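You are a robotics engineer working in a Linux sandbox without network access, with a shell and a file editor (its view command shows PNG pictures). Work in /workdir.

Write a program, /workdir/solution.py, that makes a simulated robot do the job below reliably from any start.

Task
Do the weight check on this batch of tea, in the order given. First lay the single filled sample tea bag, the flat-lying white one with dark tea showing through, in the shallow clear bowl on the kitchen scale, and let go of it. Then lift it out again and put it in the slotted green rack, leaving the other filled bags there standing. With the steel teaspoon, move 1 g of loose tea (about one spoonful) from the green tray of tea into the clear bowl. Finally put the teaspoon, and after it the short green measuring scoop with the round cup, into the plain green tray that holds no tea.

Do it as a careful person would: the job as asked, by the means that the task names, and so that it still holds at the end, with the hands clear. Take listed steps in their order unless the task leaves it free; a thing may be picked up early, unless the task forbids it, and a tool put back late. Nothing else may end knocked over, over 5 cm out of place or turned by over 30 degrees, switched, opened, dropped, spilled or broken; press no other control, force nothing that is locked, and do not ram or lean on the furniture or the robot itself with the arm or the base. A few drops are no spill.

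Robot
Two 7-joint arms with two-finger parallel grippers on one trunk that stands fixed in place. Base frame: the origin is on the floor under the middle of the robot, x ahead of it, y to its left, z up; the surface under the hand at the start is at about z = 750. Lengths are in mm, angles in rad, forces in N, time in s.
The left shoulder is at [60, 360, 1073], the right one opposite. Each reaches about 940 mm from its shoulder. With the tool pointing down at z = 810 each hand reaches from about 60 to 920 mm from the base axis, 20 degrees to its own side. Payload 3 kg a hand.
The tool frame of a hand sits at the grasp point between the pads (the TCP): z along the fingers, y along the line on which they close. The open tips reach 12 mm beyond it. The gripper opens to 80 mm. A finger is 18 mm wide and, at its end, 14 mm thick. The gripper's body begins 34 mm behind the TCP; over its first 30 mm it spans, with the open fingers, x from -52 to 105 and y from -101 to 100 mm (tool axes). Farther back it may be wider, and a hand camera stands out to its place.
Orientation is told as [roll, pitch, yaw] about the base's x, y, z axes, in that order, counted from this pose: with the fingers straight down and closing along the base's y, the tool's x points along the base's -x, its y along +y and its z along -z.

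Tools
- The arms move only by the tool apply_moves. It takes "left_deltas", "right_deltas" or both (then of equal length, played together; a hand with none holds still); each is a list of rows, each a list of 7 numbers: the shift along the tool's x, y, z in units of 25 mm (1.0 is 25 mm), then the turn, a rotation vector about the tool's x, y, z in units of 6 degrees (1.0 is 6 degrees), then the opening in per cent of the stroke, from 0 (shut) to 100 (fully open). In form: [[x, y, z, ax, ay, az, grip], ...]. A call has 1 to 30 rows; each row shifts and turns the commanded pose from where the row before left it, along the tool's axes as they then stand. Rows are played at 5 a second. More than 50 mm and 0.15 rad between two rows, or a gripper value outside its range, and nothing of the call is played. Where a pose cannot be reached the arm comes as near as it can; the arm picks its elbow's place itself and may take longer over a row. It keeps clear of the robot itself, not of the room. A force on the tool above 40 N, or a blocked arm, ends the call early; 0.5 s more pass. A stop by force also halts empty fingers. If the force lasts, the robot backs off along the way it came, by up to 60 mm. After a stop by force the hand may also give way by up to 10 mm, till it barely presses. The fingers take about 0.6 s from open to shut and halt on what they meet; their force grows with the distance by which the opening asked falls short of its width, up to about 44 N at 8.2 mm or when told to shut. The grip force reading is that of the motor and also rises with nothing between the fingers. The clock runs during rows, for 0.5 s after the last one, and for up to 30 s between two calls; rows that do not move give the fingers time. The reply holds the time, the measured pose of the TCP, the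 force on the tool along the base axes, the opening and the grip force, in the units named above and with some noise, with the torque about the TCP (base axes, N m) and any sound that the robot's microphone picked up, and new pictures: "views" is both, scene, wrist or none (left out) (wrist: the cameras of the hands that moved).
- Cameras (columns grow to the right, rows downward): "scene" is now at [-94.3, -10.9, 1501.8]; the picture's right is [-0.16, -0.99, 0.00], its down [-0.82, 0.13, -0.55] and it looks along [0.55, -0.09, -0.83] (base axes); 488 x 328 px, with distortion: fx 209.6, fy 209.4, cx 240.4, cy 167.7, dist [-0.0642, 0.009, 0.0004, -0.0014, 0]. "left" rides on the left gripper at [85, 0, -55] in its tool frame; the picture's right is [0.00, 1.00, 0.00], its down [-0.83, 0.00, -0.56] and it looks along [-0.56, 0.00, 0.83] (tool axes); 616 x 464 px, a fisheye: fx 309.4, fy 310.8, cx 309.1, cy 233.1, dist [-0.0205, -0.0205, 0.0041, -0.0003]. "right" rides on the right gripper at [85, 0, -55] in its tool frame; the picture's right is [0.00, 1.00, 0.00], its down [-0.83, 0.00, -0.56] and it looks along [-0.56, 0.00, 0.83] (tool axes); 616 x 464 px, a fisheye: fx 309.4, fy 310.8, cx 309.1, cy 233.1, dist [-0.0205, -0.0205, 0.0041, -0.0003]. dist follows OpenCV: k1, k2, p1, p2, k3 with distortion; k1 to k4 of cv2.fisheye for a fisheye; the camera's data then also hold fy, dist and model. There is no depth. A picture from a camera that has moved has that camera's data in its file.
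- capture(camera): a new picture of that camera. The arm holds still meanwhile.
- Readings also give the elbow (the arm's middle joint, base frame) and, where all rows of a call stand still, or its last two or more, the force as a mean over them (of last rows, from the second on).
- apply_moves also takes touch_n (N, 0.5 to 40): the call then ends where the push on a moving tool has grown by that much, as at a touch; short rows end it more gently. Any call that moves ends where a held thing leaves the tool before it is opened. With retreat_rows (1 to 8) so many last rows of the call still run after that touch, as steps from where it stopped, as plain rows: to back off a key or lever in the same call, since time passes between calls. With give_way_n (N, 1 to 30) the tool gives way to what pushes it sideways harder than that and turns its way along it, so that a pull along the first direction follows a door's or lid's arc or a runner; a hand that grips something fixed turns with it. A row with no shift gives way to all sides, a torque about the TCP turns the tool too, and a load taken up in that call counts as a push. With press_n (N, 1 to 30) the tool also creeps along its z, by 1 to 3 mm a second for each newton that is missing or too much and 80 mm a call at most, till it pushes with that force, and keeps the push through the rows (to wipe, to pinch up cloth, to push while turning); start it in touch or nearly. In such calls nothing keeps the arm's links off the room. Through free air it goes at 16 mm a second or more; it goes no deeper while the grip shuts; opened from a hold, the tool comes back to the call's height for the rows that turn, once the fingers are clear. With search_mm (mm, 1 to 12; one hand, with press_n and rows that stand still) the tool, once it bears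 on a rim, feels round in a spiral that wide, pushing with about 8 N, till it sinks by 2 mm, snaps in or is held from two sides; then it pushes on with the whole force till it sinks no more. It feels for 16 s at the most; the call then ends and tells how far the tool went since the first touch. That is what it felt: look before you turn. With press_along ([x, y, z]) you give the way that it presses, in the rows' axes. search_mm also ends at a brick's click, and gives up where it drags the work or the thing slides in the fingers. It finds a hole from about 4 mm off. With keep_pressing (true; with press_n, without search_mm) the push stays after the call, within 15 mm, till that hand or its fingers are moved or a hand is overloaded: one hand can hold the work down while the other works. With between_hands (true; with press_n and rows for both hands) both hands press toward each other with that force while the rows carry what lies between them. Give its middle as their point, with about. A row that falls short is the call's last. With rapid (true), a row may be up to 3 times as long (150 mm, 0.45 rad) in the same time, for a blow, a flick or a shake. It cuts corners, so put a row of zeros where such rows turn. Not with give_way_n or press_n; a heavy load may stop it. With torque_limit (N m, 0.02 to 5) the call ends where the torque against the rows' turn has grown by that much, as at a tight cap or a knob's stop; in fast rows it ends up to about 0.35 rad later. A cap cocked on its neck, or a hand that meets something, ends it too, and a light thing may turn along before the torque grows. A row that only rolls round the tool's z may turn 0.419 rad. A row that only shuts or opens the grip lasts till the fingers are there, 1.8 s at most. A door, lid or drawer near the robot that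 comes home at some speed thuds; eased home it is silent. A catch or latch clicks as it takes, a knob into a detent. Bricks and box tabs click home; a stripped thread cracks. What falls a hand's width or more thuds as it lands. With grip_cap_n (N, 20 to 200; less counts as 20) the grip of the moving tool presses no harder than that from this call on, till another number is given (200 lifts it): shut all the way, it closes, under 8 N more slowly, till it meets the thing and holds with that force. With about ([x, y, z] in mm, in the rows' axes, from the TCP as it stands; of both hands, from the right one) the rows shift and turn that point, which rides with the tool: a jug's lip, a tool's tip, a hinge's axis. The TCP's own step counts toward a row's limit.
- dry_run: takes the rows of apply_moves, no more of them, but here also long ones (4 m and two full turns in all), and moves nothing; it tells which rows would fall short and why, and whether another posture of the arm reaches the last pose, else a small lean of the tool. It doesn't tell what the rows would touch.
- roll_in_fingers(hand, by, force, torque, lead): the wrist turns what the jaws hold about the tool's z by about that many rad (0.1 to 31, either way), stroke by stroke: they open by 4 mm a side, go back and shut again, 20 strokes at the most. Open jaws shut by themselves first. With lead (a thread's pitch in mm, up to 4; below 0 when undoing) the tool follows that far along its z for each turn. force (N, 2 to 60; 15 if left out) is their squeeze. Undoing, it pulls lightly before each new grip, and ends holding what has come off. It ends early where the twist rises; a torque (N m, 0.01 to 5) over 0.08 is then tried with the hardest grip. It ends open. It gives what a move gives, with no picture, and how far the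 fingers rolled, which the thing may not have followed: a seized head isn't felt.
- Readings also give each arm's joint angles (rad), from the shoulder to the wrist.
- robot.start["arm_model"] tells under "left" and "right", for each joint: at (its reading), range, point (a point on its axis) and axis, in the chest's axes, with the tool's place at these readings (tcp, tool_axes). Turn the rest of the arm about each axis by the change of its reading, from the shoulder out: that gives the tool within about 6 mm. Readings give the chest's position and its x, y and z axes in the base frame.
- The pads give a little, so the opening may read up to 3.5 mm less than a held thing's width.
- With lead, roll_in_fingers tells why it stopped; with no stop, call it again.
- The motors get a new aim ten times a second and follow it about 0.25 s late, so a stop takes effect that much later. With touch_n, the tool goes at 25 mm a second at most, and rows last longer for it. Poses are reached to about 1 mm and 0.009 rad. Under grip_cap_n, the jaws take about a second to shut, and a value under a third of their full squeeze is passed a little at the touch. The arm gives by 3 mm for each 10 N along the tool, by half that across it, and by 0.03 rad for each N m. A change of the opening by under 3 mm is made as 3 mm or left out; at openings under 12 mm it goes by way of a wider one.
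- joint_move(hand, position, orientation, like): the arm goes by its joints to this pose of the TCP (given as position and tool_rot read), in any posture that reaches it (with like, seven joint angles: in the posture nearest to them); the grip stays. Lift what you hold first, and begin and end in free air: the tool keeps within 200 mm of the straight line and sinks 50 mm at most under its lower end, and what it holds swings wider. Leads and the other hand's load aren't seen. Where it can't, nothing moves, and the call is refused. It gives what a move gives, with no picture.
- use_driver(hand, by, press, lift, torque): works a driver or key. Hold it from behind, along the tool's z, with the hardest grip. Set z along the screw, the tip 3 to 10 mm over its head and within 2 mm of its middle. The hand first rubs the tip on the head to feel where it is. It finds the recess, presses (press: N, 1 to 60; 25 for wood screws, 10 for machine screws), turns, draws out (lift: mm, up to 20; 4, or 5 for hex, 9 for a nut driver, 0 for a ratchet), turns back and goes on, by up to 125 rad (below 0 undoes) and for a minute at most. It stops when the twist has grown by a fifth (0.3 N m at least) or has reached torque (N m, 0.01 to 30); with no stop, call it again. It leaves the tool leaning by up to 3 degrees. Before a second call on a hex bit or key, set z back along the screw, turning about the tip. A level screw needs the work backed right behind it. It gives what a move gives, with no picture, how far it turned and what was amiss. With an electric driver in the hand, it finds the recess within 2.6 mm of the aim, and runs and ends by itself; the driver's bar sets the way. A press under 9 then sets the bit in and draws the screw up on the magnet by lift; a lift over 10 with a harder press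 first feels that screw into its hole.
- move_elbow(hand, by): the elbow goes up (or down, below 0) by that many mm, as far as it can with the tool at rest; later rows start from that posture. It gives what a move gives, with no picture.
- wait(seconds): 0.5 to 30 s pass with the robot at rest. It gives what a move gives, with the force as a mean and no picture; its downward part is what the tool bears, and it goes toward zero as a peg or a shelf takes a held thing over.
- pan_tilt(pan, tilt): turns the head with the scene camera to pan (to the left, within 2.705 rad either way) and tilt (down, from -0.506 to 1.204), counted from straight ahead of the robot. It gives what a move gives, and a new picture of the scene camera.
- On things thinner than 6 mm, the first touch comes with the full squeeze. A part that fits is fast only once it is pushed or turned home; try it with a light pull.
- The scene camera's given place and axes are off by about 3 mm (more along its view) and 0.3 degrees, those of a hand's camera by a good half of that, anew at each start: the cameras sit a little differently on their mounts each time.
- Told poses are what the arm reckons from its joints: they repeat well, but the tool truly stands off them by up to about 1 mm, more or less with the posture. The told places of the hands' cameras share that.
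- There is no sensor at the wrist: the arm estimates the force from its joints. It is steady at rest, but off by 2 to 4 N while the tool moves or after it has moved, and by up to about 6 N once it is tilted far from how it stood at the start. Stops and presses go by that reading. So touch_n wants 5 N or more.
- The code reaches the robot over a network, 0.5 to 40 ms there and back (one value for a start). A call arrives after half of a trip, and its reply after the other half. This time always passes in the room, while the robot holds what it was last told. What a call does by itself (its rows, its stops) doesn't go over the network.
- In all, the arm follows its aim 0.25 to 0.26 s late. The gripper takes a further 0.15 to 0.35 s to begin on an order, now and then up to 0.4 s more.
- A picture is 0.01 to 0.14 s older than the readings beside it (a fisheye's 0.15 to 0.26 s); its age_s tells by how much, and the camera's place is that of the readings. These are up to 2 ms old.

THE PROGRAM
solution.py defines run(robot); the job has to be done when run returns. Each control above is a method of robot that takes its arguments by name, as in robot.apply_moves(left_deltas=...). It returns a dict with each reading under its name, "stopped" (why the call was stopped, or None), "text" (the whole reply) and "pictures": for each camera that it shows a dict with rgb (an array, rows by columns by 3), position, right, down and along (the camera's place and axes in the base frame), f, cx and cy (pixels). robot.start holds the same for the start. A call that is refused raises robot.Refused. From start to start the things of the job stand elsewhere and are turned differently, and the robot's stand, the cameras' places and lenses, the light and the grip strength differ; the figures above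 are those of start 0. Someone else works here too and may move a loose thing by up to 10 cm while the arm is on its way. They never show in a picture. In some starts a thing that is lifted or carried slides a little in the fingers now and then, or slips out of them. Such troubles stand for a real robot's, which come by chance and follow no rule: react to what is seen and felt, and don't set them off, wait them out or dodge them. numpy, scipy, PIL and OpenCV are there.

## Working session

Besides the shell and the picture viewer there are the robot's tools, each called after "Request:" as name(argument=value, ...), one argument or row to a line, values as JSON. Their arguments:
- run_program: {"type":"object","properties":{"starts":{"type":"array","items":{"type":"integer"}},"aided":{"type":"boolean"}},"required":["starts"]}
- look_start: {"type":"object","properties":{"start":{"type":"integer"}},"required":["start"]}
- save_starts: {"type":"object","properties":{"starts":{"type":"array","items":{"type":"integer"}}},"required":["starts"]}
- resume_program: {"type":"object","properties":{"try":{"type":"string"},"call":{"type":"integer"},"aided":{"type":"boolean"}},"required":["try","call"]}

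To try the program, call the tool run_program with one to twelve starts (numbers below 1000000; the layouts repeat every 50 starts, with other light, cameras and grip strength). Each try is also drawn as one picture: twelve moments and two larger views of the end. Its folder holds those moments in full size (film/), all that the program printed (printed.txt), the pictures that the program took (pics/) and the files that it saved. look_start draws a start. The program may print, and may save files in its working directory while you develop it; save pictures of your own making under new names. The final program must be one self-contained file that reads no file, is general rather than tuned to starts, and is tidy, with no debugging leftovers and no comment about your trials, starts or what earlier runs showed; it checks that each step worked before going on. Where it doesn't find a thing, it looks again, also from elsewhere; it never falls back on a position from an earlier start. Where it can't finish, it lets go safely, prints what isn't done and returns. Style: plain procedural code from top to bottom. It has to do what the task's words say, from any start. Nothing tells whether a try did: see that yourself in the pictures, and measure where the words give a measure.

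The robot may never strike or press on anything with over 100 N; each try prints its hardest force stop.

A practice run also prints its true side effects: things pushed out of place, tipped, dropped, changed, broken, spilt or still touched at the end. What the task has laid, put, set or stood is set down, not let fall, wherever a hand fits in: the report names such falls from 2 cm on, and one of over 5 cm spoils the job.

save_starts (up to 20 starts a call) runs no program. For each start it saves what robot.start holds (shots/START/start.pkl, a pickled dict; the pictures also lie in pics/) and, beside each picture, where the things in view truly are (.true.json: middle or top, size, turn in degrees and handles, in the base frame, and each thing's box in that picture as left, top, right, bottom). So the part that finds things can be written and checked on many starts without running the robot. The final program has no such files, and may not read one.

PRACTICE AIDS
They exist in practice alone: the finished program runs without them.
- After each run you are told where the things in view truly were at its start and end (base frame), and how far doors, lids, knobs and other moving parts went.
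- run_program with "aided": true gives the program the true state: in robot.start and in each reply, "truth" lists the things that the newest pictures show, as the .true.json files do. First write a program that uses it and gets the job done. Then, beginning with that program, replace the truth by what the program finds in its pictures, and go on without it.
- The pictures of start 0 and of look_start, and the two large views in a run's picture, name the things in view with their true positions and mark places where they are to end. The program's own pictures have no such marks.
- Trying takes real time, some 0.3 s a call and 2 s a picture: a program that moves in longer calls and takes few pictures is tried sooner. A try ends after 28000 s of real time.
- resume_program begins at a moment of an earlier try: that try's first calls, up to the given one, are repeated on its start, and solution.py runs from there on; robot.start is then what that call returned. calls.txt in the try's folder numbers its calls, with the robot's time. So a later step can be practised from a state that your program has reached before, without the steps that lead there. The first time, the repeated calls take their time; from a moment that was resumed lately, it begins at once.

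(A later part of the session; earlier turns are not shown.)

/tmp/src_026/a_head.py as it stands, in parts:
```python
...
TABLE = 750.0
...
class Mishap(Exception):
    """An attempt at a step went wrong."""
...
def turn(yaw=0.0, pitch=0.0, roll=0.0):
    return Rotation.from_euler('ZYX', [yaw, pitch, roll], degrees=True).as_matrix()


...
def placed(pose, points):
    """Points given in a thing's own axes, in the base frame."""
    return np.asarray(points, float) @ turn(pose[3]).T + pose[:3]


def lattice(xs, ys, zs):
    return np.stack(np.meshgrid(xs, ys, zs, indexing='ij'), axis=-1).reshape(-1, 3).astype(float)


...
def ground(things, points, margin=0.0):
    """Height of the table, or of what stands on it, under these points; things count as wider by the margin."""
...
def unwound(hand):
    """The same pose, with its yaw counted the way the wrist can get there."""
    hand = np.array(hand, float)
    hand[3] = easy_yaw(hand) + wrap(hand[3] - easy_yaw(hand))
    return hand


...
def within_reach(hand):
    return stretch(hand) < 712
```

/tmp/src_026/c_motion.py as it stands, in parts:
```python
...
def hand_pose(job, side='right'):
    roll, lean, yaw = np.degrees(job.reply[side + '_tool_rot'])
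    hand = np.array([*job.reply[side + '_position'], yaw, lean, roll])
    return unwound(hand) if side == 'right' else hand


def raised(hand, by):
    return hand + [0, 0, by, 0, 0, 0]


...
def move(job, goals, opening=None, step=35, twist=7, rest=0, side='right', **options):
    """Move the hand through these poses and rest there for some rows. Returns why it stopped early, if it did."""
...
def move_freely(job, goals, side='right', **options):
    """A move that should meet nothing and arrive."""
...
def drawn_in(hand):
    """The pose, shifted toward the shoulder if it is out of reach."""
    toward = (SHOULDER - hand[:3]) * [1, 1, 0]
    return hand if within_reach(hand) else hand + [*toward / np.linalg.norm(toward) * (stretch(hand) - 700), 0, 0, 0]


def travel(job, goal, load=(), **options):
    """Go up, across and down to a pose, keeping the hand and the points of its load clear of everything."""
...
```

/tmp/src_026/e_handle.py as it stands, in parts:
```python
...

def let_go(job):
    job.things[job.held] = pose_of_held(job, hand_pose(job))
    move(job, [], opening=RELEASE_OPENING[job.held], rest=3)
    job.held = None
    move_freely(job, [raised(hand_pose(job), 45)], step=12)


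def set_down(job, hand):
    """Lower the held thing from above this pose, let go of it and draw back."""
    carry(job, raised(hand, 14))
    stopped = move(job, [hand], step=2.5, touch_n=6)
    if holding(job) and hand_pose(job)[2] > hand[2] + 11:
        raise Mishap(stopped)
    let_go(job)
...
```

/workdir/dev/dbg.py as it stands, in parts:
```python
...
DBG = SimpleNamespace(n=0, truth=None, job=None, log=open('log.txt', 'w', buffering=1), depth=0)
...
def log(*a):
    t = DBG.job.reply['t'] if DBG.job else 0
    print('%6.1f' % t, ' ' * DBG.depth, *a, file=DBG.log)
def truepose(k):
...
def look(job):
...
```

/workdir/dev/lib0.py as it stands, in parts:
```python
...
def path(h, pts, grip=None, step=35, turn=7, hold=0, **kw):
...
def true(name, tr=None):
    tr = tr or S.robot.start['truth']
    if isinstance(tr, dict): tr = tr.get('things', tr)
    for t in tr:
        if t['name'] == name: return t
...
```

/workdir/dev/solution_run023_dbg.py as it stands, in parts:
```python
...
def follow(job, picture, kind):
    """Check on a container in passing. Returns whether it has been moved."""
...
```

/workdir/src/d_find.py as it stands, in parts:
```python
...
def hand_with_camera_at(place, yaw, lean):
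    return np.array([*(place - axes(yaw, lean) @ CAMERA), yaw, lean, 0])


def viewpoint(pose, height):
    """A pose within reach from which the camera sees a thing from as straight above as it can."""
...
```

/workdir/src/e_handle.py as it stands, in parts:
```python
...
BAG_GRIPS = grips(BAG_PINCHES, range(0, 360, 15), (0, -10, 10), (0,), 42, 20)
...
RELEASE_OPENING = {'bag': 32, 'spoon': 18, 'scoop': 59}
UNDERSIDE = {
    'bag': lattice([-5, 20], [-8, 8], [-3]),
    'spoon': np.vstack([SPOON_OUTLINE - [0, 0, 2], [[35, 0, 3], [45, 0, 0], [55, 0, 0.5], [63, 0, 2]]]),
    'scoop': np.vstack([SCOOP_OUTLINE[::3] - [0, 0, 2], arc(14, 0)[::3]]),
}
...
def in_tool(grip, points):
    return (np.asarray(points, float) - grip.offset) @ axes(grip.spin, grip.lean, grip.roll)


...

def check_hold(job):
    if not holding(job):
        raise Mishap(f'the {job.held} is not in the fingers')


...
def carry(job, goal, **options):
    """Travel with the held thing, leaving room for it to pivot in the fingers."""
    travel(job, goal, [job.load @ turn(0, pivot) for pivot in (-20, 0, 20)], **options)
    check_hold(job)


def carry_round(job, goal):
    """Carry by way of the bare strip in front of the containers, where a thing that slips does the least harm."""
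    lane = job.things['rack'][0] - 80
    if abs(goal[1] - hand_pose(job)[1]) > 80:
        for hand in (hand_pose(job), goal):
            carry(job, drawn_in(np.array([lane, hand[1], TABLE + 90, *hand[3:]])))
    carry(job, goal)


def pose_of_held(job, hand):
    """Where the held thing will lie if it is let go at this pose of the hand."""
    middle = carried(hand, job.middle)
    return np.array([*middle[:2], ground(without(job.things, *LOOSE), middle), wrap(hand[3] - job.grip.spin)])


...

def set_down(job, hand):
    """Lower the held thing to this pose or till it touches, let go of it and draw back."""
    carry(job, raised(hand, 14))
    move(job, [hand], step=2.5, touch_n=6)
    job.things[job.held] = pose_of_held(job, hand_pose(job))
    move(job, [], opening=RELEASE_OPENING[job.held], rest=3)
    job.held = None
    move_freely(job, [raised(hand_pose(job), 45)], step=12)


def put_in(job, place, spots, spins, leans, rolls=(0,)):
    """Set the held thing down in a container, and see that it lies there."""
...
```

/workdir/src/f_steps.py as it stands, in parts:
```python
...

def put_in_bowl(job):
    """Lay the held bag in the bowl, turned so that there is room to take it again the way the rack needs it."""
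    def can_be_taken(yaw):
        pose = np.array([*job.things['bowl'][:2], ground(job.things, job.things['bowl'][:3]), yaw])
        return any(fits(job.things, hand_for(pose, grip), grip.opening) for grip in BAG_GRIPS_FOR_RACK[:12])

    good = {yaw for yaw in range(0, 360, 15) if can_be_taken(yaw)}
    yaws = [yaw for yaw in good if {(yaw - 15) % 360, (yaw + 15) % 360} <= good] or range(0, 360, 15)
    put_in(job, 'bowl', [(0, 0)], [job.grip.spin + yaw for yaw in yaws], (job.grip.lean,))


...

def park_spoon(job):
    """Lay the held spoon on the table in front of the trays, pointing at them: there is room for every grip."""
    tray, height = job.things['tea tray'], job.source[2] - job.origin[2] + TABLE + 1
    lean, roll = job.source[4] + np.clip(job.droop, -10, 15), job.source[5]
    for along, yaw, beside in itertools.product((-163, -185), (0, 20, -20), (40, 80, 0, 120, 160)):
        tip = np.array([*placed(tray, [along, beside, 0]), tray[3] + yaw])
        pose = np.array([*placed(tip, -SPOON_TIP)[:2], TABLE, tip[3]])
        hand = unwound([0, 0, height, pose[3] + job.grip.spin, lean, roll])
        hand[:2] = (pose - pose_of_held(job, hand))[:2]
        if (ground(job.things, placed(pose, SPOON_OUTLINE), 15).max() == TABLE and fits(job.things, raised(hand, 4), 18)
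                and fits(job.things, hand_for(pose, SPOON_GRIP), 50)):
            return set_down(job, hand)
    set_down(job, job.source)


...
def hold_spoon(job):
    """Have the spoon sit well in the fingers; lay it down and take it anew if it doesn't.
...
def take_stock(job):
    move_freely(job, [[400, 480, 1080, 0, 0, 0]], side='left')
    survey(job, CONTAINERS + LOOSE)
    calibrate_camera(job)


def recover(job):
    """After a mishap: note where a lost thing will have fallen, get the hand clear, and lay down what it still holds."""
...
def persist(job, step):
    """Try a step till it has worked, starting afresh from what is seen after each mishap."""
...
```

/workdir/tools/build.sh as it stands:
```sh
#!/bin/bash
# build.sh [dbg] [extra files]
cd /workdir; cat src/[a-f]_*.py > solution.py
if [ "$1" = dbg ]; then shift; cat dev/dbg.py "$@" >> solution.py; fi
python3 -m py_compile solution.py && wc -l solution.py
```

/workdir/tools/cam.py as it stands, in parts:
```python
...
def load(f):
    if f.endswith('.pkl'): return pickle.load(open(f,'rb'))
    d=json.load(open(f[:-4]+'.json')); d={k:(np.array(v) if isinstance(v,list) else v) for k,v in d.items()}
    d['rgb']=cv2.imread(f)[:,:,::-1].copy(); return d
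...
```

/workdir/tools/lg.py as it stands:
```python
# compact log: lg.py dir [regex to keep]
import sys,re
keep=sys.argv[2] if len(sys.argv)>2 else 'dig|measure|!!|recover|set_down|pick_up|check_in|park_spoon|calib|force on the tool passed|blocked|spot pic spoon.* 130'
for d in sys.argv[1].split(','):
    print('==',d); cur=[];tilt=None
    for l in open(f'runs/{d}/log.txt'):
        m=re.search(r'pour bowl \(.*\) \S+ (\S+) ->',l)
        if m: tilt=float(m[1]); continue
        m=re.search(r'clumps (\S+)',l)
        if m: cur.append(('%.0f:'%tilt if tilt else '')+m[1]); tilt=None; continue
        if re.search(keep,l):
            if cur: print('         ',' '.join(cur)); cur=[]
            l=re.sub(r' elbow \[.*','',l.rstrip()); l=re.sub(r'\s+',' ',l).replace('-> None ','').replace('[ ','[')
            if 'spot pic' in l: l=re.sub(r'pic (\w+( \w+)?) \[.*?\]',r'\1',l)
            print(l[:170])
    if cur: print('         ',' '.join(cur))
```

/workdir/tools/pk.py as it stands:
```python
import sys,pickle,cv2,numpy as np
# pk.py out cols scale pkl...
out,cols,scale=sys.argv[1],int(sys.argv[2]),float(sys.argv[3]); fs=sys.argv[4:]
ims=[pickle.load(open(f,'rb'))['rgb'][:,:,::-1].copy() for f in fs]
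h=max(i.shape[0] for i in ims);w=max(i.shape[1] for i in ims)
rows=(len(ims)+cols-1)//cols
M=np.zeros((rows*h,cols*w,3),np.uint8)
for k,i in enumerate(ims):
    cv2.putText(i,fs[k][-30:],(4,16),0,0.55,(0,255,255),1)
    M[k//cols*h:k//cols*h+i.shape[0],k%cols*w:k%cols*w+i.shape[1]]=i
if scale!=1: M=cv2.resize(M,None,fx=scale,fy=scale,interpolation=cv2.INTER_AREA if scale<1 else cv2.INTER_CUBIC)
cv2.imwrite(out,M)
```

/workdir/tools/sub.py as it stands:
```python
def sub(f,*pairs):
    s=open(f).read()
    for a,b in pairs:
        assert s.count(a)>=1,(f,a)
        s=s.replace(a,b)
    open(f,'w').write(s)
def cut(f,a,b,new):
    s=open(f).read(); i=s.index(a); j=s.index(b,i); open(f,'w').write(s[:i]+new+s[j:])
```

Request:
resume_program(
  try="027_start58",
  call=78,
  aided=true,
)

```text
start 58: the program ran to its end; ended at 141 s after 17 calls; force stops 0; side effects: sample bag is still touched; picture: runs/028_start58/film.png
truly, at the start (base frame, mm): sample tea bag middle [540.0, 67.0, 757.0], turned -90.0 degrees; weighing bowl middle [679.0, -314.0, 801.0], turned -90.0 degrees; slotted rack middle [751.0, 265.0, 781.0], turned -90.0 degrees; teaspoon middle [510.0, -243.0, 757.0], turned 92.0 degrees; tea tray middle [752.0, -130.0, 780.0], turned -89.0 degrees; bright green tray middle [741.0, 36.0, 780.0], turned -87.0 degrees; measuring scoop middle [485.0, -387.0, 763.0], turned -99.0 degrees; filled tea bag middle [653.0, 173.0, 825.0], turned -89.0 degrees; tare button middle [589.0, -301.0, 772.0], slid to -0.0 (shut 0.0, open 2.0); power button middle [595.0, -281.0, 772.0], slid to -0.0 (shut 0.0, open 2.0); filled tea bag middle [673.0, 173.0, 825.0], turned -90.0 degrees; filled tea bag middle [660.0, 249.0, 825.0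], turned -89.0 degrees; filled tea bag middle [690.0, 173.0, 824.0], turned -89.0 degrees; filled tea bag middle [677.0, 248.0, 826.0], turned -91.0 degrees; filled tea bag middle [707.0, 172.0, 826.0], turned -90.0 degrees; filled tea bag middle [698.0, 249.0, 824.0], turned -89.0 degrees
truly, at the end (base frame, mm): sample tea bag middle [641.0, -301.0, 832.0]; weighing bowl middle [725.0, -316.0, 801.0], turned -94.0 degrees; slotted rack middle [751.0, 265.0, 781.0], turned -90.0 degrees; teaspoon middle [510.0, -243.0, 757.0], turned 92.0 degrees; tea tray middle [752.0, -130.0, 780.0], turned -89.0 degrees; bright green tray middle [741.0, 36.0, 780.0], turned -87.0 degrees; measuring scoop middle [485.0, -387.0, 763.0], turned -99.0 degrees; kitchen scale middle [656.0, -308.0, 766.0], turned -105.0 degrees; power button middle [595.0, -281.0, 772.0], slid to -0.0 (shut 0.0, open 2.0); tare button middle [589.0, -301.0, 772.0], slid to -0.0 (shut 0.0, open 2.0); empty tea bag middle [716.0, -466.0, 797.0]; pink basket middle [697.0, -463.0, 786.0], turned -91.0 degrees; empty tea bag middle [626.0, -452.0, 756.0]; empty tea bag middle [627.0, -457.0, 758.0]; bag bundle middle [745.0, -464.0, 798.0], turned -91.0 degrees; empty tea bag middle [637.0, -466.0, 757.0]
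truly, parts that move: tare button slides from 0 (shut) to 2 (open) mm: -0 at the start, -0 to -0 on the way, -0 at the end; power button slides from 0 (shut) to 2 (open) mm: -0 at the start, -0 to -0 on the way, -0 at the end
[ 504.3 -288.2  841.4  -30.    -9.9    0. ] 1.4
None 1.4
None 1.4
None 1.4
None 1.4
None 1.4
```

```bash
cd /workdir && python3 tools/pk.py view/a.png 3 0.7 runs/028_start58/p00*.pkl; python3 - <<'EOF'
import pickle,glob
for f in sorted(glob.glob('/workdir/runs/028_start58/p00*.pkl')):
    d=pickle.load(open(f,'rb'))
    print(d['hand'].round(), [(t['name'],t['centre'],t.get('size')) for t in d['truth'] if t['name'] in('sample tea bag','weighing bowl')])
EOF
```

```text
[ 504. -288.  841.  -30.  -10.   -0.] [('sample tea bag', [517.0, -302.0, 801.0], None), ('weighing bowl', [679.0, -314.0, 801.0], [159.0, 159.0, 38.0])]
[ 504. -288.  874.  -30.  -10.   -0.] [('sample tea bag', [518.0, -302.0, 834.0], None), ('weighing bowl', [679.0, -314.0, 801.0], [159.0, 159.0, 38.0])]
[ 545. -288.  873.  -30.  -10.    0.] [('sample tea bag', [557.0, -302.0, 833.0], None), ('weighing bowl', [679.0, -314.0, 801.0], [159.0, 159.0, 38.0])]
[ 580. -288.  874.  -30.  -10.    0.] [('sample tea bag', [582.0, -302.0, 830.0], None), ('weighing bowl', [679.0, -314.0, 801.0], [159.0, 159.0, 38.0])]
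[ 620. -288.  874.  -30.  -10.    0.] [('sample tea bag', [602.0, -303.0, 833.0], None), ('weighing bowl', [683.0, -315.0, 801.0], [159.0, 159.0, 38.0])]
[ 662. -288.  874.  -30.  -10.    0.] [('sample tea bag', [641.0, -301.0, 832.0], None), ('weighing bowl', [725.0, -316.0, 801.0], [159.0, 159.0, 38.0])]
```

View /workdir/view/a.png

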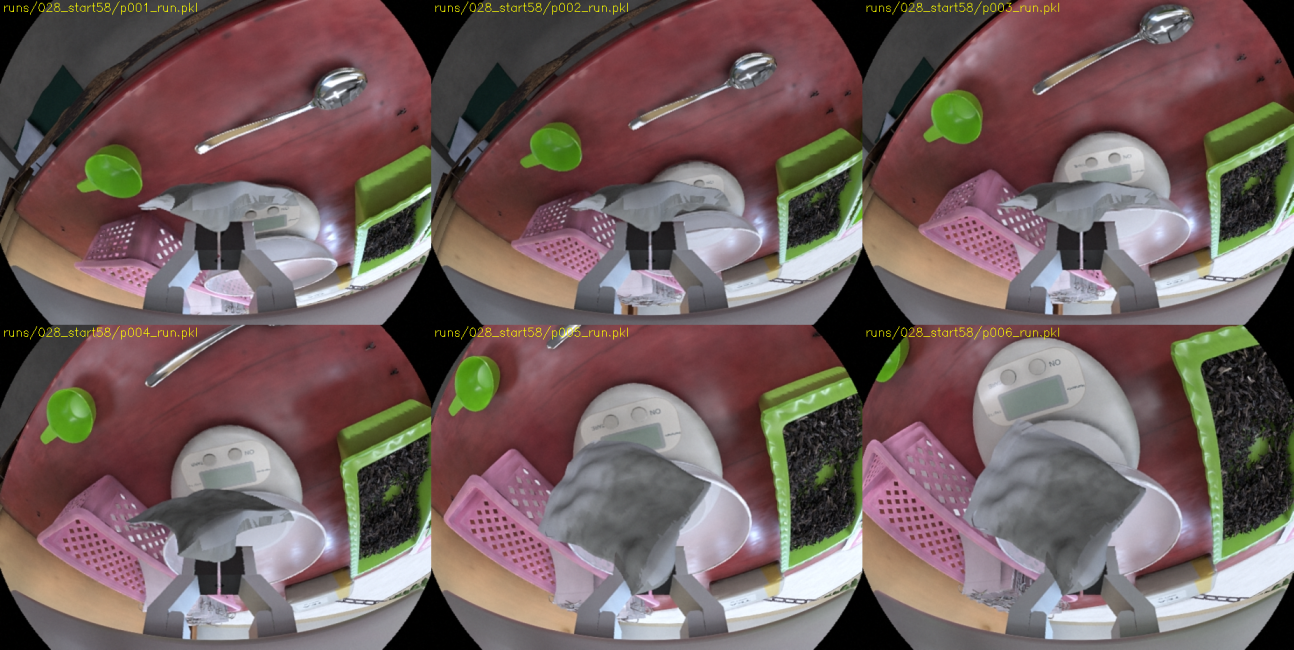

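```bash
cd /workdir; python3 - <<'EOF'
import pickle,glob,numpy as np
rows=[]
for f in sorted(glob.glob('/workdir/runs/0[12]*/p*put_in.pkl')+glob.glob('/workdir/runs/0[12]*/p*follow.pkl')+glob.glob('/workdir/runs/0[12]*/p*seems*.pkl')):
    d=pickle.load(open(f,'rb'))
    o=d['last']['right_opening']
    if 'bag' in d['things'] or o>4: continue
    b=[t for t in d['truth'] or [] if t['name']=='sample tea bag']
    if not b: continue
    c=np.array(b[0]['centre'])
    rows.append((o,round(d['hand'][2]-c[2]),round(np.linalg.norm(d['hand'][:2]-c[:2])),f.split('/')[3]+f.split('/')[4][:4]))
print(len(rows))
import collections
for o in sorted({r[0] for r in rows}):
    rr=[r for r in rows if r[0]==o]
    print(o,len(rr),sorted(r[1] for r in rr))
print([r for r in rows if r[1]>27])
EOF
```

```text
117
1.7 1 [14]
1.8 30 [7, 7, 8, 8, 8, 8, 8, 8, 9, 9, 9, 9, 9, 9, 10, 10, 10, 10, 10, 10, 11, 11, 11, 12, 12, 12, 13, 14, 14, 14]
1.9 38 [4, 5, 7, 8, 8, 8, 8, 8, 8, 8, 8, 8, 8, 8, 9, 9, 9, 9, 9, 10, 10, 10, 10, 10, 10, 10, 11, 11, 11, 11, 11, 11, 12, 12, 13, 14, 15, 25]
2.0 38 [5, 6, 6, 7, 7, 8, 8, 8, 8, 8, 8, 8, 8, 8, 9, 9, 9, 9, 9, 9, 10, 10, 10, 10, 10, 10, 10, 10, 10, 10, 11, 11, 11, 12, 12, 13, 15, 15]
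2.1 3 [6, 8, 9]
2.2 2 [6, 9]
2.4 1 [9]
4.0 4 [6, 6, 6, 12]
[]
```

```bash
cd /workdir && ls shots/0 shots/0/pics 2>/dev/null | head; python3 - <<'EOF'
import pickle,glob,json,re,numpy as np
names=('sample tea bag','teaspoon','measuring scoop','weighing bowl','tea tray','bright green tray','slotted rack','pink basket')
def start(n):
    out={}
    for f in glob.glob(f'/workdir/shots/{n%50}/**/*.true.json',recursive=True):
        j=json.load(open(f))
        for t in (j if isinstance(j,list) else j.get('things',[])):
            if t['name'] in names and 'centre' in t: out[t['name']]=np.array(t['centre'])
    return out
for d in sorted(glob.glob('/workdir/runs/0[12]*')):
    n=int(d.split('start')[1]); s=start(n); seen={}
    for f in sorted(glob.glob(d+'/p00[1-7]_*.pkl')):
        if 'survey' not in f and 'calib' not in f: continue
        for t in pickle.load(open(f,'rb')).get('truth') or []:
            if t['name'] in s:
                e=np.array(t['centre'])-s[t['name']]
                if np.linalg.norm(e[:2])>6 and t['name'] not in seen: seen[t['name']]=(e.round().tolist(),f[-15:-11])
    if seen: print(d[-11:],seen)
EOF
```

```text
shots/0:
pics
start.pkl

shots/0/pics:
000_left.json
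000_left.png
000_left.true.json
000_right.json
000_right.png
```

```bash
cd /workdir && python3 - <<'EOF'
import pickle,glob,json,re,numpy as np
names=('sample tea bag','teaspoon','measuring scoop','weighing bowl','tea tray','bright green tray','slotted rack','pink basket')
j=json.load(open('shots/0/pics/000_scene.true.json')); print(str(j)[:300])
def start(n):
    out={}
    for f in glob.glob(f'/workdir/shots/{n%50}/pics/*.true.json'):
        j=json.load(open(f))
        for t in (j if isinstance(j,list) else [v for v in j.values() if isinstance(v,list)][0]):
            if t['name'] in names: out[t['name']]=np.array(t.get('centre',t.get('middle')))
    return out
cnt=0
for d in sorted(glob.glob('/workdir/runs/0[12]*')):
    n=int(d.split('start')[1]); s=start(n); seen={}; touched=set()
    fs=sorted(glob.glob(d+'/p[0-9]*_*.pkl'))
    if not fs or 'survey' not in fs[0]: continue
    cnt+=1
    for f in fs:
        p=pickle.load(open(f,'rb'))
        for t in p.get('truth') or []:
            if t['name'] in s:
                e=np.array(t['centre'])-s[t['name']]
                if np.linalg.norm(e[:2])>6 and t['name'] not in seen: seen[t['name']]=(e.round().tolist(),f.split('/')[-1][:-4])
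    odd={k:v for k,v in seen.items() if not any(w in v[1] for w in('put_in','measure','follow','seems','weigh'))}
    if odd: print(d[-11:],odd)
print(cnt,len(s))
EOF
```

```text
{'time_s': 0.0, 'things': [{'name': 'sample tea bag', 'centre': [540.0, 117.0, 757.0], 'size': [72.0, 16.0, 100.0], 'yaw': -90.0, 'tilt': 93, 'foot_top_z': [746.0, 768.0], 'box': [182, 138, 199, 157]}, {'name': 'weighing bowl', 'centre': [679.0, -264.0, 801.0], 'size': [159.0, 159.0, 38.0], 'yaw': -
/013_start2 {'weighing bowl': ([135.0, 30.0, -32.0], 'p008_locate')}
/013_start4 {'weighing bowl': ([93.0, 24.0, -16.0], 'p008_locate')}
/013_start7 {'weighing bowl': ([141.0, 20.0, -32.0], 'p008_locate'), 'teaspoon': ([-31.0, -1.0, 0.0], 'p012_locate')}
/014_start7 {'teaspoon': ([-43.0, -1.0, 0.0], 'p012_locate')}
015_start12 {'teaspoon': ([-18.0, 6.0, 0.0], 'p032_locate'), 'measuring scoop': ([55.0, 157.0, 0.0], 'p059_locate')}
/015_start5 {'teaspoon': ([-28.0, -2.0, 0.0], 'p026_locate')}
/015_start7 {'teaspoon': ([-44.0, -1.0, 0.0], 'p023_locate')}
019_start12 {'teaspoon': ([-16.0, -1.0, 0.0], 'p021_locate'), 'measuring scoop': ([39.0, 91.0, 17.0], 'p046_locate')}
/019_start5 {'teaspoon': ([17.0, -1.0, 0.0], 'p021_locate')}
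/019_start8 {'teaspoon': ([15.0, -1.0, 0.0], 'p021_locate')}
/022_start1 {'measuring scoop': ([42.0, 9.0, 0.0], 'p010_locate')}
022_start10 {'measuring scoop': ([74.0, 185.0, 0.0], 'p010_locate')}
/022_start6 {'measuring scoop': ([22.0, 8.0, 0.0], 'p010_locate')}
023_start12 {'teaspoon': ([-4.0, 7.0, 0.0], 'p021_locate')}
023_start13 {'teaspoon': ([-2.0, 20.0, 0.0], 'p021_locate')}
023_start18 {'teaspoon': ([27.0, 58.0, 0.0], 'p021_locate')}
024_start55 {'teaspoon': ([16.0, 3.0, 0.0], 'p021_locate')}
024_start57 {'teaspoon': ([-45.0, 0.0, 0.0], 'p021_locate')}
024_start62 {'teaspoon': ([-15.0, -1.0, 0.0], 'p021_locate')}
025_start60 {'weighing bowl': ([-28.0, 1.0, 0.0], 'p020_locate')}
025_start64 {'weighing bowl': ([98.0, 12.0, -17.0], 'p013_locate')}
025_start66 {'weighing bowl': ([19.0, -1.0, 0.0], 'p013_locate')}
025_start67 {'weighing bowl': ([16.0, -1.0, 0.0], 'p013_locate')}
026_start58 {'teaspoon': ([12.0, 1.0, 0.0], 'p042_locate')}
026_start64 {'teaspoon': ([233.0, 99.0, 244.0], 'p033_locate')}
026_start68 {'teaspoon': ([-4.0, 52.0, 0.0], 'p033_locate')}
027_start55 {'teaspoon': ([18.0, 6.0, 0.0], 'p040_locate')}
027_start57 {'teaspoon': ([-37.0, -46.0, 0.0], 'p039_locate')}
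027_start58 {'weighing bowl': ([44.0, -2.0, 0.0], 'p018_locate')}
027_start64 {'teaspoon': ([14.0, -32.0, 0.0], 'p040_locate')}
027_start68 {'teaspoon': ([21.0, 130.0, 0.0], 'p044_locate')}
027_start69 {'teaspoon': ([-11.0, -6.0, -1.0], 'p041_locate')}
66 8
```

```bash
cd /workdir && cp -r src /tmp/src_028 && cat tools/sub.py && python3 - <<'EOF'
import sys; sys.path.insert(0,'tools')
from sub import *
sub('src/e_handle.py',
('''def check_hold(job):''','''def dangles(job):
    """Whether the bag has slid till only its thin seam is pinched. It then hangs down by its whole length."""
    return job.held == 'bag' and job.reply['right_opening'] < 1.55


def check_hold(job):'''),
('''    travel(job, goal, [job.load @ turn(0, pivot) for pivot in (-20, 0, 20)], **options)
''','''    load = lattice([-35, 0, 35], [-35, 0, 35], [90]) if dangles(job) else job.load
    travel(job, goal, [load @ turn(0, pivot) for pivot in (-20, 0, 20)], **options)
'''),
('''    lane = job.things['rack'][0] - 80
    if abs(goal[1] - hand_pose(job)[1]) > 80:
        for hand in (hand_pose(job), goal):
            carry(job, drawn_in(np.array([lane, hand[1], TABLE + 90, *hand[3:]])))
    carry(job, goal)
''','''    lane, start = job.things['rack'][0] - 80, hand_pose(job)
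    bends = [drawn_in(np.array([lane, hand[1], TABLE + 90, *hand[3:]])) for hand in (start, goal)]
    for hand in [*bends, goal] if abs(goal[1] - start[1]) > 80 else [goal]:
        if not dangles(job):
            carry(job, hand)
    if dangles(job):
        raise Mishap('the bag has slid in the fingers')
'''),
('''def set_down(job, hand):
    """Lower the held thing to this pose or till it touches, let go of it and draw back."""
    carry(job, raised(hand, 14))
    move(job, [hand], step=2.5, touch_n=6)
    job.things[job.held] = pose_of_held(job, hand_pose(job))
    move(job, [], opening=RELEASE_OPENING[job.held], rest=3)
    job.held = None
    move_freely(job, [raised(hand_pose(job), 45)], step=12)
''','''def let_go(job):
    job.things[job.held] = pose_of_held(job, hand_pose(job))
    move(job, [], opening=RELEASE_OPENING[job.held], rest=3)
    job.held = None
    move_freely(job, [raised(hand_pose(job), 45)], step=12)


def set_down(job, hand):
    """Lower the held thing to this pose or till it touches, let go of it and draw back."""
    carry(job, raised(hand, 14))
    move(job, [hand], step=2.5, touch_n=6)
    let_go(job)
'''))
sub('src/f_steps.py',
('''def put_in_bowl(job):''','''def spread_bag(job):
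    """Let a dangling bag down on the emptiest stretch of the table, drawing it along so that it comes to lie flat."""
    tray = job.things['tea tray']
    beside = min(range(190, -60, -20), key=lambda beside: ground(
        job.things, placed(tray, lattice(range(-270, -165, 10), range(beside - 130, beside + 30, 10), [0]))).mean())
    hand = np.array([*placed(tray, [-220, beside, 22]), tray[3], 0, 0])
    carry(job, hand + [0, -100, 90, 0, 0, 0])
    move_freely(job, [hand + [0, -75, 45, 0, 0, 0], hand], step=10)
    let_go(job)


def put_in_bowl(job):'''),
('''        park_spoon(job)
    elif job.held:
''','''        park_spoon(job)
    elif dangles(job):
        spread_bag(job)
    elif job.held:
'''))
EOF
cat > dev/t3.py <<'EOF'

def run(robot):
    job = SimpleNamespace(robot=robot, reply=robot.start, opening={'left': 80, 'right': 0}, camera_shift=np.zeros(3),
                          things={}, held=None, digs=0, doubts=[])
    d = pickle.load(open('/workdir/runs/027_start58/p017_approach.pkl', 'rb'))
    job.things = d['things']; job.camera_shift = d['shift']
    job.held = 'bag'; job.grip = BAG_GRIPS[0]; job.origin = job.things.pop('bag'); job.middle, job.load = in_tool(job.grip, [0, 0, 0]), in_tool(job.grip, UNDERSIDE['bag'])
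    DBG.job = job
    recover(job)
    look(job)
    persist(job, lay_bag_in_bowl)
    persist(job, put_bag_in_rack)
EOF
tools/build.sh dbg dev/t3.py
```

```text
def sub(f,*pairs):
    s=open(f).read()
    for a,b in pairs:
        assert s.count(a)>=1,(f,a)
        s=s.replace(a,b)
    open(f,'w').write(s)
def cut(f,a,b,new):
    s=open(f).read(); i=s.index(a); j=s.index(b,i); open(f,'w').write(s[:i]+new+s[j:])
1120 solution.py
```

Request:
resume_program(
  try="027_start58",
  call=78,
  aided=true,
)

```text
start 58: the program crashed; ended at 137 s after 3 calls; force stops 0; side effects: sample bag was dropped, not set down; sample tea bag was let fall 6 cm into its place; picture: runs/029_start58/film.png
truly, at the start (base frame, mm): sample tea bag middle [540.0, 67.0, 757.0], turned -90.0 degrees; weighing bowl middle [679.0, -314.0, 801.0], turned -90.0 degrees; slotted rack middle [751.0, 265.0, 781.0], turned -90.0 degrees; teaspoon middle [510.0, -243.0, 757.0], turned 92.0 degrees; tea tray middle [752.0, -130.0, 780.0], turned -89.0 degrees; bright green tray middle [741.0, 36.0, 780.0], turned -87.0 degrees; measuring scoop middle [485.0, -387.0, 763.0], turned -99.0 degrees; filled tea bag middle [653.0, 173.0, 825.0], turned -89.0 degrees; tare button middle [589.0, -301.0, 772.0], slid to -0.0 (shut 0.0, open 2.0); power button middle [595.0, -281.0, 772.0], slid to -0.0 (shut 0.0, open 2.0); filled tea bag middle [673.0, 173.0, 825.0], turned -90.0 degrees; filled tea bag middle [660.0, 249.0, 825.0], turned -89.0 degrees; filled tea bag middle [690.0, 173.0, 824.0], turned -89.0 degrees; filled tea bag middle [677.0, 248.0, 826.0], turned -91.0 degrees; filled tea bag middle [707.0, 172.0, 826.0], turned -90.0 degrees; filled tea bag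 middle [698.0, 249.0, 824.0], turned -89.0 degrees
truly, at the end (base frame, mm): sample tea bag middle [537.0, -48.0, 760.0]; weighing bowl middle [679.0, -314.0, 801.0], turned -90.0 degrees; slotted rack middle [751.0, 265.0, 781.0], turned -90.0 degrees; teaspoon middle [510.0, -243.0, 757.0], turned 92.0 degrees; tea tray middle [752.0, -130.0, 780.0], turned -89.0 degrees; bright green tray middle [741.0, 36.0, 780.0], turned -87.0 degrees; measuring scoop middle [485.0, -387.0, 763.0], turned -99.0 degrees; power button middle [595.0, -281.0, 772.0], slid to -0.0 (shut 0.0, open 2.0); filled tea bag middle [653.0, 173.0, 825.0], turned -89.0 degrees; filled tea bag middle [673.0, 173.0, 825.0], turned -90.0 degrees; tare button middle [589.0, -301.0, 772.0], slid to -0.0 (shut 0.0, open 2.0); filled tea bag middle [690.0, 173.0, 824.0], turned -89.0 degrees; green spoon middle [750.0, 75.0, 762.0], turned 0.0 degrees; filled tea bag middle [707.0, 172.0, 826.0], turned -90.0 degrees; filled tea bag middle [728.0, 173.0, 825.0], turned -91.0 degrees; kitchen scale middle [656.0, -308.0, 766.0], turned -105.0 degrees
truly, parts that move: tare button slides from 0 (shut) to 2 (open) mm: -0 at the start, -0 to -0 on the way, -0 at the end; power button slides from 0 (shut) to 2 (open) mm: -0 at the start, -0 to -0 on the way, -0 at the end
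Traceback (most recent call last):
  File "solution.py", line 1117, in run
    recover(job)
    ~~~~~~~^^^^^
  File "solution.py", line 1083, in w
    try: r = fn(job, *a, **k)
             ~~^^^^^^^^^^^^^^
  File "solution.py", line 999, in recover
    spread_bag(job)
    ~~~~~~~~~~^^^^^
  File "solution.py", line 723, in spread_bag
    carry(job, hand + [0, -100, 90, 0, 0, 0])
    ~~~~~^^^^^^^^^^^^^^^^^^^^^^^^^^^^^^^^^^^^
  File "solution.py", line 650, in carry
    travel(job, goal, [load @ turn(0, pivot) for pivot in (-20, 0, 20)], **options)
    ~~~~~~^^^^^^^^^^^^^^^^^^^^^^^^^^^^^^^^^^^^^^^^^^^^^^^^^^^^^^^^^^^^^^^^^^^^^^^^^
  File "solution.py", line 369, in travel
    move_freely(job, [raised(hand, max(height - hand[2], 0)) for hand in (start, *detour, goal)] + [goal], **options)
    ~~~~~~~~~~~^^^^^^^^^^^^^^^^^^^^^^^^^^^^^^^^^^^^^^^^^^^^^^^^^^^^^^^^^^^^^^^^^^^^^^^^^^^^^^^^^^^^^^^^^^^^^^^^^^^^^^
  File "solution.py", line 348, in move_freely
    raise Mishap(stopped)
<run_path>.Mishap: stopped in row 10 (right hand): the held thing left the tool; the commanded pose is now the measured one
```

```bash
cd /workdir && python3 - <<'EOF'
import sys; sys.path.insert(0,'tools')
from sub import *
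sub('src/f_steps.py',('''    carry(job, hand + [0, -100, 90, 0, 0, 0])
''','''    carry(job, hand + [0, -100, 90, 0, 0, 0], step=15)
'''))
sub('dev/t3.py',('''    recover(job)
    look(job)
''','''    persist(job, recover)
    look(job)
'''))
EOF
tools/build.sh dbg dev/t3.py
```

```text
1120 solution.py
```

Request:
resume_program(
  try="027_start58",
  call=78,
  aided=true,
)

```text
start 58: the program ran to its end; ended at 226 s after 71 calls; force stops 0; side effects: none; picture: runs/030_start58/film.png
truly, at the start (base frame, mm): sample tea bag middle [540.0, 67.0, 757.0], turned -90.0 degrees; weighing bowl middle [679.0, -314.0, 801.0], turned -90.0 degrees; slotted rack middle [751.0, 265.0, 781.0], turned -90.0 degrees; teaspoon middle [510.0, -243.0, 757.0], turned 92.0 degrees; tea tray middle [752.0, -130.0, 780.0], turned -89.0 degrees; bright green tray middle [741.0, 36.0, 780.0], turned -87.0 degrees; measuring scoop middle [485.0, -387.0, 763.0], turned -99.0 degrees; filled tea bag middle [653.0, 173.0, 825.0], turned -89.0 degrees; tare button middle [589.0, -301.0, 772.0], slid to -0.0 (shut 0.0, open 2.0); power button middle [595.0, -281.0, 772.0], slid to -0.0 (shut 0.0, open 2.0); filled tea bag middle [673.0, 173.0, 825.0], turned -90.0 degrees; filled tea bag middle [660.0, 249.0, 825.0], turned -89.0 degrees; filled tea bag middle [690.0, 173.0, 824.0], turned -89.0 degrees; filled tea bag middle [677.0, 248.0, 826.0], turned -91.0 degrees; filled tea bag middle [707.0, 172.0, 826.0], turned -90.0 degrees; filled tea bag middle [698.0, 249.0, 824.0], turned -89.0 degrees
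truly, at the end (base frame, mm): sample tea bag middle [592.0, 221.0, 781.0]; weighing bowl middle [680.0, -314.0, 801.0], turned -90.0 degrees; slotted rack middle [751.0, 265.0, 781.0], turned -90.0 degrees; teaspoon middle [510.0, -243.0, 757.0], turned 92.0 degrees; tea tray middle [752.0, -130.0, 780.0], turned -89.0 degrees; bright green tray middle [741.0, 36.0, 780.0], turned -87.0 degrees; measuring scoop middle [485.0, -387.0, 763.0], turned -99.0 degrees; filled tea bag middle [660.0, 249.0, 825.0], turned -89.0 degrees; filled tea bag middle [653.0, 173.0, 825.0], turned -89.0 degrees; filled tea bag middle [677.0, 248.0, 826.0], turned -91.0 degrees; filled tea bag middle [673.0, 173.0, 825.0], turned -90.0 degrees; filled tea bag middle [690.0, 173.0, 824.0], turned -89.0 degrees; filled tea bag middle [698.0, 249.0, 824.0], turned -89.0 degrees; filled tea bag middle [707.0, 172.0, 826.0], turned -90.0 degrees; filled tea bag middle [715.0, 247.0, 825.0], turned -89.0 degrees; filled tea bag middle [667.0, 324.0, 826.0], turned -89.0 degrees
truly, parts that move: tare button slides from 0 (shut) to 2 (open) mm: -0 at the start, -0 to -0 on the way, -0 at the end; power button slides from 0 (shut) to 2 (open) mm: -0 at the start, -0 to -0 on the way, -0 at the end
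recover: stopped in row 22 (right hand): the held thing left the tool; the commanded pose is now the measured one
```

```bash
cd /workdir && python3 tools/lg.py 030_start58 '!!|recover|set_down|pick_up|move .*stopped|spot pic bag' | cut -c1-150; python3 tools/pk.py view/a.png 3 0.7 runs/030_start58/p00[1-6]*.pkl
```

```text
== 030_start58
 139.0 move [array([504. , -288.1, 904.6, -29.9, -9.9, -0.1]), array([525.2, -47.7, 904.6, 1.7, 0. , 0. ]), array([525.2, -47.7, 862. , 1.7, 0. , 0. ]
 139.0 recover !! Mishap('stopped in row 22 (right hand): the held thing left the tool; the commanded pose is now the measured one')
 142.6 recover hand [526.1 -47.5 902.1 1.5 0.1 0. ] open 42.4 f 0
 143.5 recover hand [526.1 -47.5 901.8 1.5 0.2 0. ] open 42.4 f 0
 143.5 persist recover -> True
 150.8 spot bag 130 -> ([532.8 -43.7 750. -158.2] 0.27) p3 err [0.8 -0.7 -68.2] tilt None
 154.3 spot bag 120 -> ([529.2 -44.4 750. -152.9] 0.14) p4 err [-2.8 -1.4 -62.9] tilt None
 166.5 pick_up bag .. hand [522.4 -47.5 827.3 24.8 -0.3 0. ] open 2.0 f 22
 178.2 set_down [669.4 -309.6 806. -30. 0. 0. ] hand [669.8 -308.7 850.9 -30.4 0.1 -0.2] open 32.0 f 0
 180.5 spot bag 130 -> ([673.9 -319.2 785. 161.7] 0.69) p6 err [-2.1 -2.2 -108.3] tilt None
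 192.9 spot bag 130 -> ([673.5 -320.7 785. 158.3] 0.63) p9 err [-2.5 -3.7 -111.7] tilt None
 197.3 spot bag 120 -> ([671. -325.5 785. 158.1] 0.60) p10 err [-5. -8.5 -111.9] tilt None
 208.1 pick_up bag .. hand [671.1 -323.4 861.9 68.4 -0.1 -0.2] open 1.8 f 22
 223.2 set_down [583.3 217.6 798.1 -0.1 -10. 0. ] hand [583.1 217.5 842.9 -0.1 -9.8 0.2] open 31.9 f 0
 225.5 spot bag 130 -> ([592.2 221.1 776. 90.7] 0.20) p12 err [0.2 0.1 -179.3] tilt None
```

```bash
cd /workdir; python3 - <<'EOF'
import sys; sys.path.insert(0,'tools')
from sub import *
cut('src/f_steps.py','def spread_bag','def put_in_bowl','''def park_bag(job):
    """Let a dangling bag down on the emptiest stretch of the table in front of the trays."""
    tray, around = job.things['tea tray'], lattice(range(-60, 61, 10), range(-80, 81, 10), [0])
    places = placed(tray, lattice([-220], range(0, 200, 20), [50]))
    place = min(places, key=lambda place: ground(job.things, place + around).mean())
    set_down(job, np.array([*place, tray[3], 0, 0]))


''')
sub('src/f_steps.py',('spread_bag','park_bag'))
cut('src/e_handle.py','def let_go','def put_in','''def set_down(job, hand):
    """Lower the held thing to this pose or till it touches, let go of it and draw back."""
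    carry(job, raised(hand, 14))
    move(job, [hand], step=2.5, touch_n=6)
    job.things[job.held] = pose_of_held(job, hand_pose(job))
    move(job, [], opening=RELEASE_OPENING[job.held], rest=3)
    job.held = None
    move_freely(job, [raised(hand_pose(job), 45)], step=12)


''')
EOF
cat > dev/t4.py <<'EOF'

def setup(robot):
    job = SimpleNamespace(robot=robot, reply=robot.start, opening={'left': 80, 'right': robot.start['right_opening']}, camera_shift=np.zeros(3),
                          things={}, held=None, digs=0, doubts=[])
    DBG.job = job
    return job
def side_views(job):
    pose = job.things['spoon']
    for side in (90, -90):
        for lean in (-10,):
            yaw = pose[3] + side
            hand = unwound(hand_with_camera_at(pose[:3] + turn(yaw) @ [-130, 0, 150], yaw, lean))
            log('side view', hand, within_reach(hand))
            travel(job, hand, opening=80); look(job)
def run(robot):
    job = setup(robot)
    take_stock(job)
    pickle.dump((job.things, job.camera_shift), open('state.pkl', 'wb'))
    for k in range(4):
        hold_spoon(job)
        tray = job.things['tea tray']
        hand = unwound([*placed(tray, [-205, 60, 0])[:2], 875, tray[3] + 90, 0, 0])
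        carry(job, hand)
        hand[5] = 100 if hand[3] > 0 else -100
        log('roll', hand, move(job, [hand]))
        job.things['spoon'] = np.array([*hand[:2], TABLE, 0]); job.held = None
        move(job, [], opening=30, rest=4)
        hand[5] = 0; move(job, [hand])
        travel(job, viewpoint(job.things['spoon'], 200), opening=80); p = look(job)
        t = truepose('spoon'); log('true', t, [x for x in DBG.truth if x['name'] == 'teaspoon'])
        job.things['spoon'] = t[0] * [1, 1, 0, 1] + [0, 0, TABLE, 0]
        if t[1] > 150: break
    log('calls done')
EOF
tools/build.sh dbg dev/t4.py; python3 tools/brief.py | head -20
```

```text
1134 solution.py
0 [0.0, 0.0] spoon ((469, -115), -93) scoop ((485, -246), 167) bag ((540, 117), -90) ((741, 86), -87) ((679, -264), -90)
1 [50.0, 0.0] spoon ((502, -93), -29) scoop ((492, -210), -22) bag ((540, 117), -90) ((741, 86), -87) ((679, -264), -90)
2 [50.0, -50.0] spoon ((501, -45), 163) scoop ((476, -287), 128) bag ((540, 117), -90) ((741, 86), -87) ((679, -264), -90)
3 [-50.0, -50.0] spoon ((482, -19), 101) scoop ((511, -270), 92) bag ((540, 117), -90) ((741, 86), -87) ((679, -264), -90)
4 [0.0, -100.0] spoon ((505, -15), 3) scoop ((479, -260), 37) bag ((540, 117), -90) ((741, 86), -87) ((679, -264), -90)
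5 [50.0, -100.0] spoon ((502, -53), 122) scoop ((474, -346), -120) bag ((540, 117), -90) ((741, 86), -87) ((679, -264), -90)
6 [0.0, -50.0] spoon ((469, -22), 98) scoop ((476, -225), -108) bag ((540, 117), -90) ((741, 86), -87) ((679, -264), -90)
7 [-50.0, -50.0] spoon ((554, -3), 88) scoop ((501, -285), 69) bag ((540, 117), -90) ((741, 86), -87) ((679, -264), -90)
8 [0.0, -50.0] spoon ((510, -193), 92) scoop ((485, -337), -99) bag ((540, 117), -90) ((741, 86), -87) ((679, -264), -90)
9 [0.0, -50.0] spoon ((465, -5), -98) scoop ((482, -193), -68) bag ((540, 117), -90) ((741, 86), -87) ((679, -264), -90)
10 [-50.0, 0.0] spoon ((472, -78), -85) scoop ((481, -358), -152) bag ((540, 117), -90) ((741, 86), -87) ((679, -264), -90)
11 [-50.0, -50.0] spoon ((504, -8), -48) scoop ((497, -252), -103) bag ((540, 117), -90) ((741, 86), -87) ((679, -264), -90)
12 [50.0, -50.0] spoon ((532, -62), -76) scoop ((491, -429), 101) bag ((540, 117), -90) ((741, 86), -87) ((679, -264), -90)
13 [50.0, -50.0] spoon ((472, -107), -83) scoop ((487, -337), 89) bag ((540, 117), -90) ((741, 86), -87) ((679, -264), -90)
14 [-50.0, 0.0] spoon ((500, -13), 143) scoop ((496, -210), 175) bag ((540, 117), -90) ((741, 86), -87) ((679, -264), -90)
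15 [0.0, -100.0] spoon ((486, -120), 58) scoop ((478, -310), -48) bag ((540, 117), -90) ((741, 86), -87) ((679, -264), -90)
16 [-50.0, -50.0] spoon ((494, -83), -173) scoop ((500, -282), -90) bag ((540, 117), -90) ((741, 86), -87) ((679, -264), -90)
17 [0.0, 0.0] spoon ((505, -158), 86) scoop ((478, -450), -51) bag ((540, 117), -90) ((741, 86), -87) ((679, -264), -90)
18 [-50.0, -100.0] spoon ((493, -177), -104) scoop ((489, -422), -66) bag ((540, 117), -90) ((741, 86), -87) ((679, -264), -90)
19 [50.0, -100.0] spoon ((493, -62), 4) scoop ((474, -223), 109) bag ((540, 117), -90) ((741, 86), -87) ((679, -264), -90)
```

```bash
cd /workdir && sed -i 's/hand\[5\] = 100 if hand\[3\] > 0 else -100/hand[5] = -110/' dev/t4.py && tools/build.sh dbg dev/t4.py
```

```text
1134 solution.py
```

Request:
run_program(
  starts=[4],
  aided=true,
)

```text
start 4: the program ran to its end; ended at 283 s after 171 calls; force stops 5, the hardest at 40 N; side effects: teaspoon was dropped, not set down; teaspoon was let fall 12 cm into its place; picture: runs/031_start4/film.png
truly, at the start (base frame, mm): sample tea bag middle [540.0, 17.0, 757.0], turned -90.0 degrees; weighing bowl middle [679.0, -364.0, 801.0], turned -90.0 degrees; slotted rack middle [751.0, 215.0, 781.0], turned -90.0 degrees; teaspoon middle [505.0, -115.0, 757.0], turned 3.0 degrees; tea tray middle [752.0, -180.0, 780.0], turned -88.0 degrees; bright green tray middle [741.0, -14.0, 780.0], turned -87.0 degrees; measuring scoop middle [479.0, -360.0, 763.0], turned 37.0 degrees; filled tea bag middle [653.0, 123.0, 825.0], turned -89.0 degrees; filled tea bag middle [673.0, 124.0, 825.0], turned -90.0 degrees; filled tea bag middle [660.0, 200.0, 825.0], turned -89.0 degrees; filled tea bag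 middle [690.0, 123.0, 824.0], turned -89.0 degrees; filled tea bag middle [677.0, 199.0, 826.0], turned -91.0 degrees; filled tea bag middle [707.0, 122.0, 826.0], turned -90.0 degrees; filled tea bag middle [697.0, 199.0, 824.0], turned -89.0 degrees; filled tea bag middle [728.0, 123.0, 825.0], turned -91.0 degrees; filled tea bag middle [715.0, 197.0, 825.0], turned -89.0 degrees
truly, at the end (base frame, mm): sample tea bag middle [540.0, 18.0, 757.0], turned -90.0 degrees; weighing bowl middle [679.0, -364.0, 801.0], turned -90.0 degrees; slotted rack middle [751.0, 215.0, 781.0], turned -90.0 degrees; teaspoon middle [560.0, -81.0, 758.0], turned -97.0 degrees; tea tray middle [752.0, -180.0, 780.0], turned -89.0 degrees; bright green tray middle [741.0, -14.0, 780.0], turned -87.0 degrees; measuring scoop middle [479.0, -360.0, 763.0], turned 37.0 degrees; power button middle [595.0, -331.0, 772.0], slid to -0.0 (shut 0.0, open 2.0); tare button middle [589.0, -351.0, 772.0], slid to -0.0 (shut 0.0, open 2.0); green spoon middle [750.0, 25.0, 762.0], turned 0.0 degrees; filled tea bag middle [653.0, 123.0, 825.0], turned -89.0 degrees; kitchen scale middle [656.0, -358.0, 766.0], turned -105.0 degrees; filled tea bag middle [673.0, 124.0, 825.0], turned -90.0 degrees; filled tea bag middle [690.0, 123.0, 824.0], turned -89.0 degrees; filled tea bag middle [707.0, 122.0, 826.0], turned -90.0 degrees; filled tea bag middle [728.0, 123.0, 825.0], turned -91.0 degrees
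truly, parts that move: tare button slides from 0 (shut) to 2 (open) mm: -0 at the start, -0 to -0 on the way, -0 at the end; power button slides from 0 (shut) to 2 (open) mm: -0 at the start, -0 to -0 on the way, -0 at the end
```

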